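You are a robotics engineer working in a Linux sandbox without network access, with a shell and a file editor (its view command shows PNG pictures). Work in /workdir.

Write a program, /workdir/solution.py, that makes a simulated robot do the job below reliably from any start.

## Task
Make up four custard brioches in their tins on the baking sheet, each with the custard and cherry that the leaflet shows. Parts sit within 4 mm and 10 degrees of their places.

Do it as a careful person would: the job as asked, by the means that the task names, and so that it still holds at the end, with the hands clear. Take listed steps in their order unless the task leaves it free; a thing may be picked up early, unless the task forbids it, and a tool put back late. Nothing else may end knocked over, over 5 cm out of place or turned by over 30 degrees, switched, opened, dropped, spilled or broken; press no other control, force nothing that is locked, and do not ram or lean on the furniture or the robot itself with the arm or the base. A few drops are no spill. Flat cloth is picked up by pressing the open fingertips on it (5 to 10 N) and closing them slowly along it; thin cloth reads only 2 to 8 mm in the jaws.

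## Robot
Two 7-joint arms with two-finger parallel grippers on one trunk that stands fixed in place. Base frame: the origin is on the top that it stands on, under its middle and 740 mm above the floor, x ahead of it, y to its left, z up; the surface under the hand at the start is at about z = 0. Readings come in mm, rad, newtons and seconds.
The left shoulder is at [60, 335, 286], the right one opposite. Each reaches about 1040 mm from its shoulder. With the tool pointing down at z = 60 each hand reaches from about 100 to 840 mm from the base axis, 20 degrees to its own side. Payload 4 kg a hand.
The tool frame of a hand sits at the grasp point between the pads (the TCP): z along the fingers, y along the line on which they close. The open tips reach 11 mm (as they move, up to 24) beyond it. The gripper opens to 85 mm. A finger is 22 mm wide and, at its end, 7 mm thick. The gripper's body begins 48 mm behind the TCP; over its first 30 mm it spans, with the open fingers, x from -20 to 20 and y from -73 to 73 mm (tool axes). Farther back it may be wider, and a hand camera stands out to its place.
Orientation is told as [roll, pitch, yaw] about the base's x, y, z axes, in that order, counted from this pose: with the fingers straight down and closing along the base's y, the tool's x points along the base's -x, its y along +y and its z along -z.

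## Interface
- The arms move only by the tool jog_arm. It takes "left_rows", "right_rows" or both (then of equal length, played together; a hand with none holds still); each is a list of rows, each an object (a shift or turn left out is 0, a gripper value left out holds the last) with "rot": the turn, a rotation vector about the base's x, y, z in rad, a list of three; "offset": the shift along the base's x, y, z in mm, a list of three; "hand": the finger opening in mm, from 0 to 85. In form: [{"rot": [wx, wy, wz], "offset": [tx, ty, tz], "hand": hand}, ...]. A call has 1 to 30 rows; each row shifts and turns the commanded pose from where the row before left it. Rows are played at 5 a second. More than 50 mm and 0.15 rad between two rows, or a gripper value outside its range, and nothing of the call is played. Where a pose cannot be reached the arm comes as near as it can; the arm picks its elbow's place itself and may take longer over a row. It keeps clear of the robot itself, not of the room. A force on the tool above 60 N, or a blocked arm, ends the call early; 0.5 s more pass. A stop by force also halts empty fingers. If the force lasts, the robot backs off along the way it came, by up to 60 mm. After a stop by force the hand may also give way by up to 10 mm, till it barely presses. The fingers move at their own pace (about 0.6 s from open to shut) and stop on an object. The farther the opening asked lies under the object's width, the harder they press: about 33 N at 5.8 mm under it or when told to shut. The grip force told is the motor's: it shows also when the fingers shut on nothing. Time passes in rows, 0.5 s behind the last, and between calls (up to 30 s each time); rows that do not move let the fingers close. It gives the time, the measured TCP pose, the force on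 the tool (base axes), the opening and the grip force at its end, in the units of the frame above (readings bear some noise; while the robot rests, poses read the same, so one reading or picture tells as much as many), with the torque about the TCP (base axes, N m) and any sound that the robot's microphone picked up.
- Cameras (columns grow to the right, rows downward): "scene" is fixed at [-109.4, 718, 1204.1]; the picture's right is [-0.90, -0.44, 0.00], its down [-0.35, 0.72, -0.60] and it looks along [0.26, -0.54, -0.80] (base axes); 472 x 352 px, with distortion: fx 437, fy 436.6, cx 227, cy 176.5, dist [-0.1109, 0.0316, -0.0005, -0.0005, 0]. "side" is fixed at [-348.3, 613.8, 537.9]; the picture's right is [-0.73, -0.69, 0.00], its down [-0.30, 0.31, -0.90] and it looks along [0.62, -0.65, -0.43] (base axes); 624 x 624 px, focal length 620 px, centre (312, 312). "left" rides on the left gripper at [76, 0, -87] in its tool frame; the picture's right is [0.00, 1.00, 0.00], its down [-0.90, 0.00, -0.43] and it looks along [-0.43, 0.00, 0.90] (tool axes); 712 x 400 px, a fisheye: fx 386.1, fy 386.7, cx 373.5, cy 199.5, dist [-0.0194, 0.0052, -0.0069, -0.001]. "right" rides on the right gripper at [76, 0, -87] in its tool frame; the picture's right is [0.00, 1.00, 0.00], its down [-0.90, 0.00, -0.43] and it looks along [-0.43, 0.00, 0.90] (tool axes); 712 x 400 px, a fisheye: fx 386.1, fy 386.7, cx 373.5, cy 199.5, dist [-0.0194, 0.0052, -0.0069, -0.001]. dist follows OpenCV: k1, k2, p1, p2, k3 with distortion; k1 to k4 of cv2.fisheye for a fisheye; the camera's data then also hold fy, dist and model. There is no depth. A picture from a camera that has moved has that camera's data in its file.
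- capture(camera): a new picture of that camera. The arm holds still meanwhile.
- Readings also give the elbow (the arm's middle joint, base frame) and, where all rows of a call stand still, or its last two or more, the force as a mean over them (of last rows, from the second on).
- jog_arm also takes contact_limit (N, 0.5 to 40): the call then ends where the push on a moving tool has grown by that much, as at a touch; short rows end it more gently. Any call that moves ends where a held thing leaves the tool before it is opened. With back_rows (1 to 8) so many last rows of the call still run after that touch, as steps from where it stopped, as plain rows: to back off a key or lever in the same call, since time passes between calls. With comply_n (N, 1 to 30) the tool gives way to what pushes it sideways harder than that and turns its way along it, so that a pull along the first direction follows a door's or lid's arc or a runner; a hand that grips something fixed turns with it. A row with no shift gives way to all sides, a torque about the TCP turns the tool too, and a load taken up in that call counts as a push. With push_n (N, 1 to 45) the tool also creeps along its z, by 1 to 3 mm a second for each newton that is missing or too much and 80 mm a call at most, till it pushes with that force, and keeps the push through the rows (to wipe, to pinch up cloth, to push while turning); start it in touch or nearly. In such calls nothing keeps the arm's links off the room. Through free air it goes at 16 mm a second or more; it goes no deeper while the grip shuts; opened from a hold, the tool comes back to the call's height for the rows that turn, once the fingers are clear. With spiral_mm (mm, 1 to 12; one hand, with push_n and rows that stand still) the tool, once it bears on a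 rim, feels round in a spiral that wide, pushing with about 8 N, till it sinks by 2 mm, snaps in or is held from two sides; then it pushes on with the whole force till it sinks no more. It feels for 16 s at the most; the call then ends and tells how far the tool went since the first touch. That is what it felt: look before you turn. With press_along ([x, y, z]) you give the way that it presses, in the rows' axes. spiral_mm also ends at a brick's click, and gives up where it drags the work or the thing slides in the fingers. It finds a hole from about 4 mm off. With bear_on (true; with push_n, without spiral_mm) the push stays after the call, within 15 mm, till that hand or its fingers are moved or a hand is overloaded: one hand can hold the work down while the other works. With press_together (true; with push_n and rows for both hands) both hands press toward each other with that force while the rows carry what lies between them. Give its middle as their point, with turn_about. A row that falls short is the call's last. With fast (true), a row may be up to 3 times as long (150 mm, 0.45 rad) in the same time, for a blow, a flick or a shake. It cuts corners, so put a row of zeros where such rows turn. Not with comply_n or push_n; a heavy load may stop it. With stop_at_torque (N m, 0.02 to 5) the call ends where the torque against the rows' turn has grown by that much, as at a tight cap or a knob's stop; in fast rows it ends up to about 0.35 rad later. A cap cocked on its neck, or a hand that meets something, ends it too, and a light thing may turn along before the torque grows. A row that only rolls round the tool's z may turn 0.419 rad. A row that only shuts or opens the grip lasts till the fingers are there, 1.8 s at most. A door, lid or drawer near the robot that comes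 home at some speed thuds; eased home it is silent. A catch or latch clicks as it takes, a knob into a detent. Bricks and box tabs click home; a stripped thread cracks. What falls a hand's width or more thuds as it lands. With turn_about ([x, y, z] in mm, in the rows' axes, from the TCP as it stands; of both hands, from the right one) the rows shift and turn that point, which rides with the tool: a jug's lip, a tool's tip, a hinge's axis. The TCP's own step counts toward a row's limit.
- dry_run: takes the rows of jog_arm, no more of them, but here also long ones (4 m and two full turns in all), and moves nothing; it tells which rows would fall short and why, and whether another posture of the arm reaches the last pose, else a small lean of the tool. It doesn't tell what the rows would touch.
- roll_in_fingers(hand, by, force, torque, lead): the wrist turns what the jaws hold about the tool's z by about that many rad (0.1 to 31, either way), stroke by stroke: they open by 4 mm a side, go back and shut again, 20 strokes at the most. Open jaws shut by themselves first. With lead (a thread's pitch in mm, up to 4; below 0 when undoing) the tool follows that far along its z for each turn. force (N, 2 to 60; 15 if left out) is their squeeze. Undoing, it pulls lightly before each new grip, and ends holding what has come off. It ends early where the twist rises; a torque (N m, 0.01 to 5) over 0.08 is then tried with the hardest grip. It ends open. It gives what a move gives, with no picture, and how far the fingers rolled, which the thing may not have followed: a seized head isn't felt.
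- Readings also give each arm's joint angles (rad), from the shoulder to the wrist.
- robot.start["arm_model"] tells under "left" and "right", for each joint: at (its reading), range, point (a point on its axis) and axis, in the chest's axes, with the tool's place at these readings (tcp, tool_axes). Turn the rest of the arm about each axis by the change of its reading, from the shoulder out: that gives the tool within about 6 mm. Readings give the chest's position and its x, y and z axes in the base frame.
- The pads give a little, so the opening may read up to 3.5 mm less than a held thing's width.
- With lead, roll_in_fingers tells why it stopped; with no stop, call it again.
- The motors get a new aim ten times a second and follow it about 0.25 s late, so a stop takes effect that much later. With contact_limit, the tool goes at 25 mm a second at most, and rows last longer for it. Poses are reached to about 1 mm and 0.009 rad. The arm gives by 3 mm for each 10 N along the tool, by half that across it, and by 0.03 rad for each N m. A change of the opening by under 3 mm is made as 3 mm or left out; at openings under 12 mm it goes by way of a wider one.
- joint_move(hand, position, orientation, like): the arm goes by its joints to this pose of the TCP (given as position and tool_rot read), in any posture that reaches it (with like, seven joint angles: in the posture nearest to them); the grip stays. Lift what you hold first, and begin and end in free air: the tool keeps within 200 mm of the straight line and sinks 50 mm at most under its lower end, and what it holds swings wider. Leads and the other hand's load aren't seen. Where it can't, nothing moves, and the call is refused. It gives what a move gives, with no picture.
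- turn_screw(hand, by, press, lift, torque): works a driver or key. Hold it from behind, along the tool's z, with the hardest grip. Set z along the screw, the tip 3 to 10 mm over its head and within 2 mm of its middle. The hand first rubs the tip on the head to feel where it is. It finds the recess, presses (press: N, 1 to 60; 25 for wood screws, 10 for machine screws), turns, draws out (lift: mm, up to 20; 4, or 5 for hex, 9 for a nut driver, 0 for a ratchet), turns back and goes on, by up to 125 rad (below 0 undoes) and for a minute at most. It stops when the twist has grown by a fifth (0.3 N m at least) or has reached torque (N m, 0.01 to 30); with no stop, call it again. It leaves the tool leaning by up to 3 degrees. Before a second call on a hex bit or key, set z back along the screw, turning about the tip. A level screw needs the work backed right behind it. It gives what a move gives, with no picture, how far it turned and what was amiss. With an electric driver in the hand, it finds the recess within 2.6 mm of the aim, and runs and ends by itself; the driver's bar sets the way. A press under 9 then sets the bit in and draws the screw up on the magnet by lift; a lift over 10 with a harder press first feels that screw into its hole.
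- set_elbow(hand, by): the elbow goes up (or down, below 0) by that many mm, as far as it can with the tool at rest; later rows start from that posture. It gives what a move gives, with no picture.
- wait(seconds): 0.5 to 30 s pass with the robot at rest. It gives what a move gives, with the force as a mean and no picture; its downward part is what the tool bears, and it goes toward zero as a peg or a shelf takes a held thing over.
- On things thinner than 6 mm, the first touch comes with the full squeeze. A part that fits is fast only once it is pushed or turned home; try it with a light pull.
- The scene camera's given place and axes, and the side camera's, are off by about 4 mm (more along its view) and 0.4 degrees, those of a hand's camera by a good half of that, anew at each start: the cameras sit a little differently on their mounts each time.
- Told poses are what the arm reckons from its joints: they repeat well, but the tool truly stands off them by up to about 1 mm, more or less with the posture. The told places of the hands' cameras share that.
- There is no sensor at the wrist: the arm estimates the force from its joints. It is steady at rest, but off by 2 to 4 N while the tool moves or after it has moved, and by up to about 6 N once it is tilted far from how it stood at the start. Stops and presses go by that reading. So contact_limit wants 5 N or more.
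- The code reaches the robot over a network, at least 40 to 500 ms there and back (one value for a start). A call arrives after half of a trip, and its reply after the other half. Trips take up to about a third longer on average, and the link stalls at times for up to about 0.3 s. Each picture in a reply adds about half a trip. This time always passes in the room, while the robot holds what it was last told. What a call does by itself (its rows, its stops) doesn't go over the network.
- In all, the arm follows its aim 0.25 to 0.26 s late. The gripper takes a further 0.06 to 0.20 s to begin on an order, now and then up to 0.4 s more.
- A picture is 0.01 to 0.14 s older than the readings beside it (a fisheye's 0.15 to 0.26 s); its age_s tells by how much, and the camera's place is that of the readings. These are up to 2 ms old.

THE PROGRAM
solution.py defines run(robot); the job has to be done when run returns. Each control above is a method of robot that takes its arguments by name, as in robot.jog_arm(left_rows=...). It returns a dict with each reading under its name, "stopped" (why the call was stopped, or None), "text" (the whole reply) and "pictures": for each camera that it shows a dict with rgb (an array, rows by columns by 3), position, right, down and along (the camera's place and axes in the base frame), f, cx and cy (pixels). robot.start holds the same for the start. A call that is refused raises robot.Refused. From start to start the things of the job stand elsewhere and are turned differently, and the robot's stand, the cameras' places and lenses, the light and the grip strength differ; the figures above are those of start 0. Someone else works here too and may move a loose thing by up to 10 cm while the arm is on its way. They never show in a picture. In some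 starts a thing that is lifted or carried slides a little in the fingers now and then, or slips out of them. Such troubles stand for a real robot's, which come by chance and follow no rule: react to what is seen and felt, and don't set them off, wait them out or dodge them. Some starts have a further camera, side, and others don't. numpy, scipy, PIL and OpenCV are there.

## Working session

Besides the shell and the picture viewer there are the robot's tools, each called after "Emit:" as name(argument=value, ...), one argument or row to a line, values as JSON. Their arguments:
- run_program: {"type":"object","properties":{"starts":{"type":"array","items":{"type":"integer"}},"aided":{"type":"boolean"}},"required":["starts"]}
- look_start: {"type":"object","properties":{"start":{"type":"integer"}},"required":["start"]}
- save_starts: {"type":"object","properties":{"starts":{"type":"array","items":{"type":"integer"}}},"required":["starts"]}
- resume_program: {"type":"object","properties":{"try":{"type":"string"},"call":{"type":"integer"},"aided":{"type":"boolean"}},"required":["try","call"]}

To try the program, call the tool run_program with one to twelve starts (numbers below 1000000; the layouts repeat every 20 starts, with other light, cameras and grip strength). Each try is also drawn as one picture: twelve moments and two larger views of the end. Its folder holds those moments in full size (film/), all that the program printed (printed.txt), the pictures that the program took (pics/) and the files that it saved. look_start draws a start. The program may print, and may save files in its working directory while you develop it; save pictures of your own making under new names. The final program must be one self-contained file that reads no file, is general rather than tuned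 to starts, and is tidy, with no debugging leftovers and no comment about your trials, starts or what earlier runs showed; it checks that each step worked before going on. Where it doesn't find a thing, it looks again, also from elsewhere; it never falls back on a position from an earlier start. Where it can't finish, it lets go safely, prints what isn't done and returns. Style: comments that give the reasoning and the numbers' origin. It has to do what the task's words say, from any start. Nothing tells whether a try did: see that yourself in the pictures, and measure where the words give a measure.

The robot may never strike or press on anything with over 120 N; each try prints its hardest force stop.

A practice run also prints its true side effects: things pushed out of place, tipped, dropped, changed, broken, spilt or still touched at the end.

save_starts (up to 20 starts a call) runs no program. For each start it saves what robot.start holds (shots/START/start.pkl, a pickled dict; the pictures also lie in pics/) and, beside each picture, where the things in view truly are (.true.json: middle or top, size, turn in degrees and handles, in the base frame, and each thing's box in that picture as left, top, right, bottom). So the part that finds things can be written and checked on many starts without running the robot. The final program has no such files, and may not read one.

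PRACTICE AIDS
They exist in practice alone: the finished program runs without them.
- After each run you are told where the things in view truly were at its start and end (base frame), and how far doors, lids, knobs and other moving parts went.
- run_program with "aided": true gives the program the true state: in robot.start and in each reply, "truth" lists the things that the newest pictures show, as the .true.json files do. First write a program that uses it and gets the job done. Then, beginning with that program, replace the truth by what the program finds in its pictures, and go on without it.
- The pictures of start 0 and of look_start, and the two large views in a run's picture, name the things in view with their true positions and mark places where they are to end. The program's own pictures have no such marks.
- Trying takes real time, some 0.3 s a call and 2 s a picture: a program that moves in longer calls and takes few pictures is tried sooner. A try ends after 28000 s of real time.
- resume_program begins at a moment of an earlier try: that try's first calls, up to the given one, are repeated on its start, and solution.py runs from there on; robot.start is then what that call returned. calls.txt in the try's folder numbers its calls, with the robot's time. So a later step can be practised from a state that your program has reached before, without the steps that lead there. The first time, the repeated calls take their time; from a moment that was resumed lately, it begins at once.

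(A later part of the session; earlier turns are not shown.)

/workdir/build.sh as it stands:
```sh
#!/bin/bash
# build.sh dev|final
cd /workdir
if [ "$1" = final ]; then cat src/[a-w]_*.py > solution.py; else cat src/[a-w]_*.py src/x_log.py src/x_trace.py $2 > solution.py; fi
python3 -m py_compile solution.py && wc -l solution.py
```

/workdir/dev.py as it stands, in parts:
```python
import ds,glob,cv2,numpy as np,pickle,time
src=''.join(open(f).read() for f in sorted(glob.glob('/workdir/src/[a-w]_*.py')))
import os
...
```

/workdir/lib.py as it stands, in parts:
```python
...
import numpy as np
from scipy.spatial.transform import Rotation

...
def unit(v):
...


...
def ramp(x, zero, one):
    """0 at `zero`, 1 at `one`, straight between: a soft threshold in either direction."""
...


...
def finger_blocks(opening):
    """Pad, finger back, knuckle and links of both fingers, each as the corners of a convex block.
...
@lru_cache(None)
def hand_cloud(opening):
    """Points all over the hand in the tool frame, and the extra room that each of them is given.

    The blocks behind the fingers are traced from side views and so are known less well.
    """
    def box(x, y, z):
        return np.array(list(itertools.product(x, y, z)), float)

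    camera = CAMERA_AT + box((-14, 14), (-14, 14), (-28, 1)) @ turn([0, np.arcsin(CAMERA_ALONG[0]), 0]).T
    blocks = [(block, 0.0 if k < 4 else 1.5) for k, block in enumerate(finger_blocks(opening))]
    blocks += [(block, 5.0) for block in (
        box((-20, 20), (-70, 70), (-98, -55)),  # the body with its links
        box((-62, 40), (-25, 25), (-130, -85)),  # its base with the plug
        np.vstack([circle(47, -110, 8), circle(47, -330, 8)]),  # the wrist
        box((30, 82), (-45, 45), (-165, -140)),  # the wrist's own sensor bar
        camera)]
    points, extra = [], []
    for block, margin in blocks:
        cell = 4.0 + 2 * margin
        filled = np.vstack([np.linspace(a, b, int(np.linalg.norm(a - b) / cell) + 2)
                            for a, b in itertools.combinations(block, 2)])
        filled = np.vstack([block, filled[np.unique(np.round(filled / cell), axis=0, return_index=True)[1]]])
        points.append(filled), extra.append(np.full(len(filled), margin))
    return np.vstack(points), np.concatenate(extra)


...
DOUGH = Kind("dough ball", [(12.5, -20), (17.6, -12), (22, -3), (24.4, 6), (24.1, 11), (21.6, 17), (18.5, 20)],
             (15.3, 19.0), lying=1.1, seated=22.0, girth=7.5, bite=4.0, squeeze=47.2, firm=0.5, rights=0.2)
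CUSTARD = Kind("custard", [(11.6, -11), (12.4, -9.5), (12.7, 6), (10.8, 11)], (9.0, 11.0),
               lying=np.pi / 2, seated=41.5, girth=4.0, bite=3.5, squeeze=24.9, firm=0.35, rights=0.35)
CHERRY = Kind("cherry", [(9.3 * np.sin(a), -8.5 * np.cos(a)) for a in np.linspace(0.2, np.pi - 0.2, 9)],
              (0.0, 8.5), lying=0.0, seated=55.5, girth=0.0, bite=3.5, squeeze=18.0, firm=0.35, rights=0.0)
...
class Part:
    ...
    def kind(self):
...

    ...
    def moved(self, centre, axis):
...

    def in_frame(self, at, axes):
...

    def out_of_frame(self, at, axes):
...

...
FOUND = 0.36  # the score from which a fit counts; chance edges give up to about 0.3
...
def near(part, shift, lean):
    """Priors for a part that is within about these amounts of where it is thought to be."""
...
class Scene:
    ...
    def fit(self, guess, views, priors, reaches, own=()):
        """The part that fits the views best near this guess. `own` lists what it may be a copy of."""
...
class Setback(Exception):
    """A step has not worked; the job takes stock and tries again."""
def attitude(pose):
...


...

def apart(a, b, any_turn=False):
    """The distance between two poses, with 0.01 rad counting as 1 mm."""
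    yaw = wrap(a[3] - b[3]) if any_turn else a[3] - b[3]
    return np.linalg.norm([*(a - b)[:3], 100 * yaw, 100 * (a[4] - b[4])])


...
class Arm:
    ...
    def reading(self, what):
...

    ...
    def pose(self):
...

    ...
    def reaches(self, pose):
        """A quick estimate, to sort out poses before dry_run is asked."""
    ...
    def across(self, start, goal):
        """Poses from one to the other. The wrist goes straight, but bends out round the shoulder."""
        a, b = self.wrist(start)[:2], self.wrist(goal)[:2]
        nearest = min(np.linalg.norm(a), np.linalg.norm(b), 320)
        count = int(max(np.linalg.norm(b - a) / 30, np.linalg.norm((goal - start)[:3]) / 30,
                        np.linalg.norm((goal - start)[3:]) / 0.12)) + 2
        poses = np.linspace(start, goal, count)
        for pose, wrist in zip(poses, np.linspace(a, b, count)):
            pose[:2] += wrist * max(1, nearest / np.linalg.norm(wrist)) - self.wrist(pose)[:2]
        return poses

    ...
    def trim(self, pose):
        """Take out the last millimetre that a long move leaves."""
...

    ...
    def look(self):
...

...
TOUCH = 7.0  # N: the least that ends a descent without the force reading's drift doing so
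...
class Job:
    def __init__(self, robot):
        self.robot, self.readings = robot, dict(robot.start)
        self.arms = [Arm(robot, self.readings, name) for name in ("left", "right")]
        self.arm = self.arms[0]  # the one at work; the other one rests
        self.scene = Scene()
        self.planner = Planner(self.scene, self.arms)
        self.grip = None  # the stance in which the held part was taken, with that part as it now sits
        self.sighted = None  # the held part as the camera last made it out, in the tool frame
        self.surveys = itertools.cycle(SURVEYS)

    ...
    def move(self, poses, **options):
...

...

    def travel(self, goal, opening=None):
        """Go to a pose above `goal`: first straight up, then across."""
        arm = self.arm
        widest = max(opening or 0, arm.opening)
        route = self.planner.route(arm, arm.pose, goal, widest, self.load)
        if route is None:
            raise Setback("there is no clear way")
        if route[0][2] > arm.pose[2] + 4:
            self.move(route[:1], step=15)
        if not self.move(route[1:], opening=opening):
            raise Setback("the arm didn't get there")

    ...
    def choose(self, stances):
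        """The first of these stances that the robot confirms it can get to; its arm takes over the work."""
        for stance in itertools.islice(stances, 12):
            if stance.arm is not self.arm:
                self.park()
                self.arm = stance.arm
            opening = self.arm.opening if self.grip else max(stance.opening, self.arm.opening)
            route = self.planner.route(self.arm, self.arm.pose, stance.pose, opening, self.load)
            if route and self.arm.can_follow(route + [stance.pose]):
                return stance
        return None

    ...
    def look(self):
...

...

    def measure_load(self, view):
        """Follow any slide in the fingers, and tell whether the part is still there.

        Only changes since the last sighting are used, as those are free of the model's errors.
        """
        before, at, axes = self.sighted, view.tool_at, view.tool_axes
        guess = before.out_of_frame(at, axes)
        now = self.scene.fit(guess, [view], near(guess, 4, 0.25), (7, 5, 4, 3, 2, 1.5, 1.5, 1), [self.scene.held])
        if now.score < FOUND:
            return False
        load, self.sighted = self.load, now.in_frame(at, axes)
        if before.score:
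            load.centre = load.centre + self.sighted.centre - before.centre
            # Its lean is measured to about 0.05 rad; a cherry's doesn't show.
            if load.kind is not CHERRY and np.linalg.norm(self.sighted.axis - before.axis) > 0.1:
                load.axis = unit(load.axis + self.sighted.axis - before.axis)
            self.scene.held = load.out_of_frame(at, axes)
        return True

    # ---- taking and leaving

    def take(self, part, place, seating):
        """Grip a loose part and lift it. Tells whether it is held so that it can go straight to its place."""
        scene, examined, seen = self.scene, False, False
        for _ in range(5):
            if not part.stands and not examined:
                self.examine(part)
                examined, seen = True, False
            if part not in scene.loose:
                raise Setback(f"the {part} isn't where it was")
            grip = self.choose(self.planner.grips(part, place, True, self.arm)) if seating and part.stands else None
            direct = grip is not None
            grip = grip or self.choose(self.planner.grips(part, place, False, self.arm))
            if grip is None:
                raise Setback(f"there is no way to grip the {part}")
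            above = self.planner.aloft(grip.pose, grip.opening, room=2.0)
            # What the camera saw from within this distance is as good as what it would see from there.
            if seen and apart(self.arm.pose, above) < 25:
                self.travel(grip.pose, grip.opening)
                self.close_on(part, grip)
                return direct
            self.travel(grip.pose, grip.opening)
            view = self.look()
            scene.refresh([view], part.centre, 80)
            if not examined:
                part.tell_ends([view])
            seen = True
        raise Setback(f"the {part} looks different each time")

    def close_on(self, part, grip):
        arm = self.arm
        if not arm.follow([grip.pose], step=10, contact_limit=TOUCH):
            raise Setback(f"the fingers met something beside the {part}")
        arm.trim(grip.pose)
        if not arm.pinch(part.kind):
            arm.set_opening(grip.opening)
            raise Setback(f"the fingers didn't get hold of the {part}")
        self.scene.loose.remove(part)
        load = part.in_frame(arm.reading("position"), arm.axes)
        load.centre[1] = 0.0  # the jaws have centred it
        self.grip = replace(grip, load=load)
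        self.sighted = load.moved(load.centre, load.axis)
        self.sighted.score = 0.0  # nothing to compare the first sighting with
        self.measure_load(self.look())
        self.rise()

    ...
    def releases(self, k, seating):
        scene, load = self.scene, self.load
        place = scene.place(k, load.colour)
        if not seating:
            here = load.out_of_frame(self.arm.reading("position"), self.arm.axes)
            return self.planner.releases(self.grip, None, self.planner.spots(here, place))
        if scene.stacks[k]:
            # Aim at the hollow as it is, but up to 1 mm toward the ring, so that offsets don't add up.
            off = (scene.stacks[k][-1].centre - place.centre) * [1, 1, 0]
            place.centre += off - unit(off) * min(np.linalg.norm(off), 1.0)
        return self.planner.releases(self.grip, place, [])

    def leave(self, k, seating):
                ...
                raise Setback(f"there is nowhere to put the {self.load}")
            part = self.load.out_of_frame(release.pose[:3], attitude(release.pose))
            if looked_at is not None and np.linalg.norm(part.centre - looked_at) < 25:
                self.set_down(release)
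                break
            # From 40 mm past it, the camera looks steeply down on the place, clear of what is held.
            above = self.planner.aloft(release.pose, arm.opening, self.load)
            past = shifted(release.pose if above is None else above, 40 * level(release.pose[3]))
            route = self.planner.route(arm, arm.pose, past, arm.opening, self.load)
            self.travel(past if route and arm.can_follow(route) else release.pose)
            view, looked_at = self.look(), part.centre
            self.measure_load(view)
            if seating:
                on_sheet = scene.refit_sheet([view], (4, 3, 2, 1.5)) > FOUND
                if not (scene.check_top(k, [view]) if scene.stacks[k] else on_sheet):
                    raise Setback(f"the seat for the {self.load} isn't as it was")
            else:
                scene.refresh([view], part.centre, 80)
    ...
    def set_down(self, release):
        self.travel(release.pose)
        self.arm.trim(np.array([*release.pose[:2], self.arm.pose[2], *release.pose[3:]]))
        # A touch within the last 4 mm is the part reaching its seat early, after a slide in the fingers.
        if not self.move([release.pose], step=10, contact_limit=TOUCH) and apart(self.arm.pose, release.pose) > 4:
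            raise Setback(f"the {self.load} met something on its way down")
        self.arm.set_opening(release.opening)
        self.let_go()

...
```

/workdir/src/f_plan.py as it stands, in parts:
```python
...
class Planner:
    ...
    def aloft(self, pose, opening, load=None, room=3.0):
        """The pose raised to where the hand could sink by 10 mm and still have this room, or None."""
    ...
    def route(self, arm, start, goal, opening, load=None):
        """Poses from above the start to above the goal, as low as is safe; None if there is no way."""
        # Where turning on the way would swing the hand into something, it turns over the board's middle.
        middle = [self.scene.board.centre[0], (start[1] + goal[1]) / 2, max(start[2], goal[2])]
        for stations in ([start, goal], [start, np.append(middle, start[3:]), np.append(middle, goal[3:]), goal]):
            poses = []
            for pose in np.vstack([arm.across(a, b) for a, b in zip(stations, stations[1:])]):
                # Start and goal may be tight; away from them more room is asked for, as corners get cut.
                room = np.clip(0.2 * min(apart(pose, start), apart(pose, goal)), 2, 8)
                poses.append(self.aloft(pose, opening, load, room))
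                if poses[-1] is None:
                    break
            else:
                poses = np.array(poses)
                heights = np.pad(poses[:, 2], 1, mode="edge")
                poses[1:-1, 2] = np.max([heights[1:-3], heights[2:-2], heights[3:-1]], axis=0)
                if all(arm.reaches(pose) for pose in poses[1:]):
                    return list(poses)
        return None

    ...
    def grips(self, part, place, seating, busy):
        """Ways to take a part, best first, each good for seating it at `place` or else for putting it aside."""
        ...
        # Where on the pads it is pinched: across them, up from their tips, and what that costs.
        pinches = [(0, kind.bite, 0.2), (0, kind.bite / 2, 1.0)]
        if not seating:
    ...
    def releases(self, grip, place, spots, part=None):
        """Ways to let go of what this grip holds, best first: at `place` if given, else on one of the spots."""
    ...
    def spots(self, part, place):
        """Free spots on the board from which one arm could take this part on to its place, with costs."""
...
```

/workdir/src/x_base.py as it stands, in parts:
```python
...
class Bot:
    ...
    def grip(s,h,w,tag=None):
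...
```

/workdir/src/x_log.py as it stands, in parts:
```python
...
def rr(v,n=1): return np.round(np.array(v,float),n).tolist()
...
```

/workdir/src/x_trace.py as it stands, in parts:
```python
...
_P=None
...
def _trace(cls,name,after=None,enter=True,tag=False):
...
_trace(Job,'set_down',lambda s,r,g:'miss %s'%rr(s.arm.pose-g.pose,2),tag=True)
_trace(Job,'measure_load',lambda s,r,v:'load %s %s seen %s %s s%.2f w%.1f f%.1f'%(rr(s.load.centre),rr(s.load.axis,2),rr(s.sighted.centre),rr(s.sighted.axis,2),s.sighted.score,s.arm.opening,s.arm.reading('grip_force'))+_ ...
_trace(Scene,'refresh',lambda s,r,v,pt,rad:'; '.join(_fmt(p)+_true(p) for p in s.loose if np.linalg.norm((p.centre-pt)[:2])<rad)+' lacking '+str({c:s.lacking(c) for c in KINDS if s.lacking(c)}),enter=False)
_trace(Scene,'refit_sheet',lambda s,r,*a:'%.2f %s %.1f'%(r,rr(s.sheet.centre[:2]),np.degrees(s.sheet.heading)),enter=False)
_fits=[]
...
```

```bash
cd /workdir && cat > ed.py <<'E'
import glob
def sub(a,b):
    "replace the one occurrence of a in src/[a-w]_*.py, x_trace, x_log"
    F=[f for f in sorted(glob.glob('/workdir/src/[a-w]_*.py'))+['/workdir/src/x_trace.py','/workdir/src/x_log.py'] if a in open(f).read()]
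    assert len(F)==1 and open(F[0]).read().count(a)==1,(F,a)
    s=open(F[0]).read(); open(F[0],'w').write(s.replace(a,b))
def between(a,b,new):
    "replace from the start of a up to the start of b"
    F=[f for f in sorted(glob.glob('/workdir/src/[a-w]_*.py'))+['/workdir/src/x_trace.py'] if a in open(f).read()]
    assert len(F)==1 and open(F[0]).read().count(a)==1,(F,a)
    s=open(F[0]).read(); i=s.index(a); j=s.index(b,i) if b else len(s); open(F[0],'w').write(s[:i]+new+s[j:])
E
mkdir -p old && cp -r src old/src_018
python3 - <<'E'
from ed import *
sub('def hand_cloud(opening):','def hand_cloud(*openings):')
sub('''    blocks = [(block, 0.0 if k < 4 else 1.5) for k, block in enumerate(finger_blocks(opening))]
''','''    blocks = [(block, 0.0 if k < 4 else 1.5) for opening in openings for k, block in enumerate(finger_blocks(opening))]
''')
sub('''                poses = np.array(poses)
                heights = np.pad(poses[:, 2], 1, mode="edge")
                poses[1:-1, 2] = np.max([heights[1:-3], heights[2:-2], heights[3:-1]], axis=0)
                if all(arm.reaches(pose) for pose in poses[1:]):
                    return list(poses)
''','''                poses = np.array(poses)
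                poses[:, 2] = maximum_filter1d(poses[:, 2], 5)  # it climbs before it comes to a thing
                if all(arm.reaches(pose) for pose in poses[1:]):
                    return [*poses[:-1:2], poses[-1]]
''')
sub('from scipy.spatial','from scipy.ndimage import maximum_filter1d\nfrom scipy.spatial')
sub('''        count = int(max(np.linalg.norm(b - a) / 30, np.linalg.norm((goal - start)[:3]) / 30,
                        np.linalg.norm((goal - start)[3:]) / 0.12)) + 2
''','''        count = int(max(np.linalg.norm(b - a) / 16, np.linalg.norm((goal - start)[:3]) / 16,
                        np.linalg.norm((goal - start)[3:]) / 0.06)) + 2
''')
sub('''        widest = max(opening or 0, arm.opening)
        route = self.planner.route(arm, arm.pose, goal, widest, self.load)
        if route is None:
            raise Setback("there is no clear way")
        if route[0][2] > arm.pose[2] + 4:
''','''        route = self.route(goal, opening)
        if route is None:
            raise Setback("there is no clear way")
        if route[0][2] > arm.pose[2] + 2:
''')
sub('''    def travel(self, goal, opening=None):
''','''    def route(self, goal, opening=None):
        """The fingers change to `opening` on the way, and they reach farther the more they are shut."""
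        arm = self.arm
        return self.planner.route(arm, arm.pose, goal, [arm.opening, opening or arm.opening], self.load)

    def travel(self, goal, opening=None):
''')
sub('''            opening = self.arm.opening if self.grip else max(stance.opening, self.arm.opening)
            route = self.planner.route(self.arm, self.arm.pose, stance.pose, opening, self.load)
''','''            route = self.route(stance.pose, None if self.grip else stance.opening)
''')
sub('''            route = self.planner.route(arm, arm.pose, past, arm.opening, self.load)
''','''            route = self.route(past)
''')
between('    def measure_load','    # ---- taking and leaving','''    def measure_load(self, view):
        """Follow any slide in the fingers, and tell whether the part is still there."""
        load, guess = self.load, self.scene.held
        seen = self.scene.fit(guess, [view], near(guess, 4, 0.25), (7, 5, 4, 3, 2, 1.5, 1.5, 1), [guess])
        if seen.score < FOUND:
            return False
        seen = seen.in_frame(view.tool_at, view.tool_axes)
        # A sighting errs by about 1 mm and 0.05 rad, so it counts fully only from three times that.
        slide, lean = (seen.centre - load.centre) * [1, 0, 1], seen.axis - load.axis
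        load.centre = load.centre + slide * ramp(np.linalg.norm(slide), 1.0, 3.0)
        if load.kind is not CHERRY:  # a ball's lean doesn't show
            load.axis = unit(load.axis + lean * ramp(np.linalg.norm(lean), 0.07, 0.17))
        self.scene.held = load.out_of_frame(view.tool_at, view.tool_axes)
        return True

''')
sub('''        self.sighted = None  # the held part as the camera last made it out, in the tool frame
''','')
sub('''        self.sighted = load.moved(load.centre, load.axis)
        self.sighted.score = 0.0  # nothing to compare the first sighting with
        self.measure_load(self.look())
''','')
sub('''            above = self.planner.aloft(grip.pose, grip.opening, room=2.0)
            # What the camera saw from within this distance is as good as what it would see from there.
            if seen and apart(self.arm.pose, above) < 25:
''','''            # What the camera saw from within this distance is as good as what it would see from there.
            if seen and apart(self.arm.pose, with_height(grip.pose, self.arm.pose[2])) < 25:
''')
sub('''def apart(a''','''def with_height(pose, z):
    return np.array([*pose[:2], z, *pose[3:]])


def apart(a''')
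sub('''        self.arm.trim(np.array([*release.pose[:2], self.arm.pose[2], *release.pose[3:]]))
        # A touch within the last 4 mm is the part reaching its seat early, after a slide in the fingers.
        if not self.move([release.pose], step=10, contact_limit=TOUCH) and apart(self.arm.pose, release.pose) > 4:
            raise Setback(f"the {self.load} met something on its way down")
''','''        self.arm.trim(with_height(release.pose, self.arm.pose[2]))
        if self.move([release.pose], step=10, contact_limit=TOUCH):
            self.arm.trim(release.pose)
        elif apart(self.arm.pose, release.pose) > 4:  # nearer than that, it has only met its seat early
            raise Setback(f"the {self.load} met something on its way down")
''')
sub('''            here = load.out_of_frame(self.arm.reading("position"), self.arm.axes)
            return self.planner.releases(self.grip, None, self.planner.spots(here, place))
''','''            taken = load.out_of_frame(self.grip.pose[:3], attitude(self.grip.pose))
            return self.planner.releases(self.grip, None, self.planner.spots(taken, place))
''')
sub('bite=4.0, squeeze=47.2, firm=0.5','bite=6.0, squeeze=46.5, firm=0.9')
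sub('squeeze=24.9, firm=0.35','squeeze=24.9, firm=0.42')
sub('pinches = [(0, kind.bite, 0.2), (0, kind.bite / 2, 1.0)]','pinches = [(0, kind.bite, 0.2), (0, kind.bite - 1.5, 0.8), (0, kind.bite - 3, 2.0)]')
between("_trace(Job,'measure_load'","_trace(Scene,'refresh'",'''def _inhand(s,v):
    p=s.scene.held
    T=[t for t in (_P.truth or []) if p.kind.name.split()[0] in t['name'] and (p.kind is DOUGH or p.colour in t['name'])]
    if not T: return ''
    t=min(T,key=lambda t:np.linalg.norm(np.array(t['centre'])-p.centre))
    return ' TRUE %s tilt %d vs %d'%(rr((t['centre']-v.tool_at)@v.tool_axes),t['tilt'],np.degrees(p.tilt))
_trace(Job,'measure_load',lambda s,r,v:'load %s %s seen %s s%.2f w%.1f f%.1f'%(rr(s.load.centre),rr(s.load.axis,2),rr((_fits[-1].centre-v.tool_at)@v.tool_axes),_fits[-1].score,s.arm.opening,s.arm.reading('grip_force'))+_inhand(s,v),enter=False)
''')
E
./build.sh dev; awk '/^== start/{s=$3} !/^==/{t=$(NF-2); if (t>0) print s,$1,$2,$3,$4,$5,$6,"tilt",t}' tab.txt
```

```text
1887 solution.py
0 silver fluted tin [165.0, 40.0, 19.0] tilt 26
1 black fluted tin [522.0, 236.0, 20.0] tilt 65
1 set chocolate custard [287.0, -584.0, 13.0] tilt 90
2 hollowed dough ball [366.0, 386.0, 22.0] tilt 62
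2 silver fluted tin [167.0, -39.0, 19.0] tilt 28
3 silver fluted tin [167.0, 114.0, 19.0] tilt 29
4 set chocolate custard [288.0, -562.0, 13.0] tilt 90
4 silver fluted tin [484.0, 199.0, 20.0] tilt 33
6 black fluted tin [402.0, 280.0, 20.0] tilt 65
6 set chocolate custard [163.0, -326.0, 13.0] tilt 90
7 black fluted tin [168.0, -164.0, 19.0] tilt 32
8 black fluted tin [154.0, -19.0, 21.0] tilt 64
8 hollowed dough ball [339.0, -636.0, 22.0] tilt 62
9 black fluted tin [163.0, 102.0, 18.0] tilt 24
9 silver fluted tin [281.0, 424.0, 19.0] tilt 27
11 black fluted tin [164.0, 4.0, 18.0] tilt 24
11 hollowed dough ball [158.0, -344.0, 22.0] tilt 61
11 silver fluted tin [159.0, -150.0, 20.0] tilt 65
11 silver fluted tin [364.0, 324.0, 19.0] tilt 27
13 hollowed dough ball [150.0, -289.0, 22.0] tilt 62
13 hollowed dough ball [406.0, -591.0, 22.0] tilt 64
13 hollowed dough ball [447.0, 391.0, 22.0] tilt 62
13 set chocolate custard [165.0, -367.0, 13.0] tilt 90
14 hollowed dough ball [158.0, -227.0, 22.0] tilt 62
14 set chocolate custard [149.0, 24.0, 13.0] tilt 90
15 hollowed dough ball [259.0, -486.0, 22.0] tilt 63
15 hollowed dough ball [528.0, 311.0, 21.0] tilt 65
15 silver fluted tin [392.0, 478.0, 19.0] tilt 26
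16 hollowed dough ball [511.0, 329.0, 21.0] tilt 65
16 set chocolate custard [384.0, -501.0, 11.0] tilt 180
17 black fluted tin [515.0, 193.0, 20.0] tilt 65
18 set chocolate custard [351.0, -441.0, 13.0] tilt 90
18 silver fluted tin [480.0, 369.0, 21.0] tilt 64
19 black fluted tin [519.0, 231.0, 20.0] tilt 65
```

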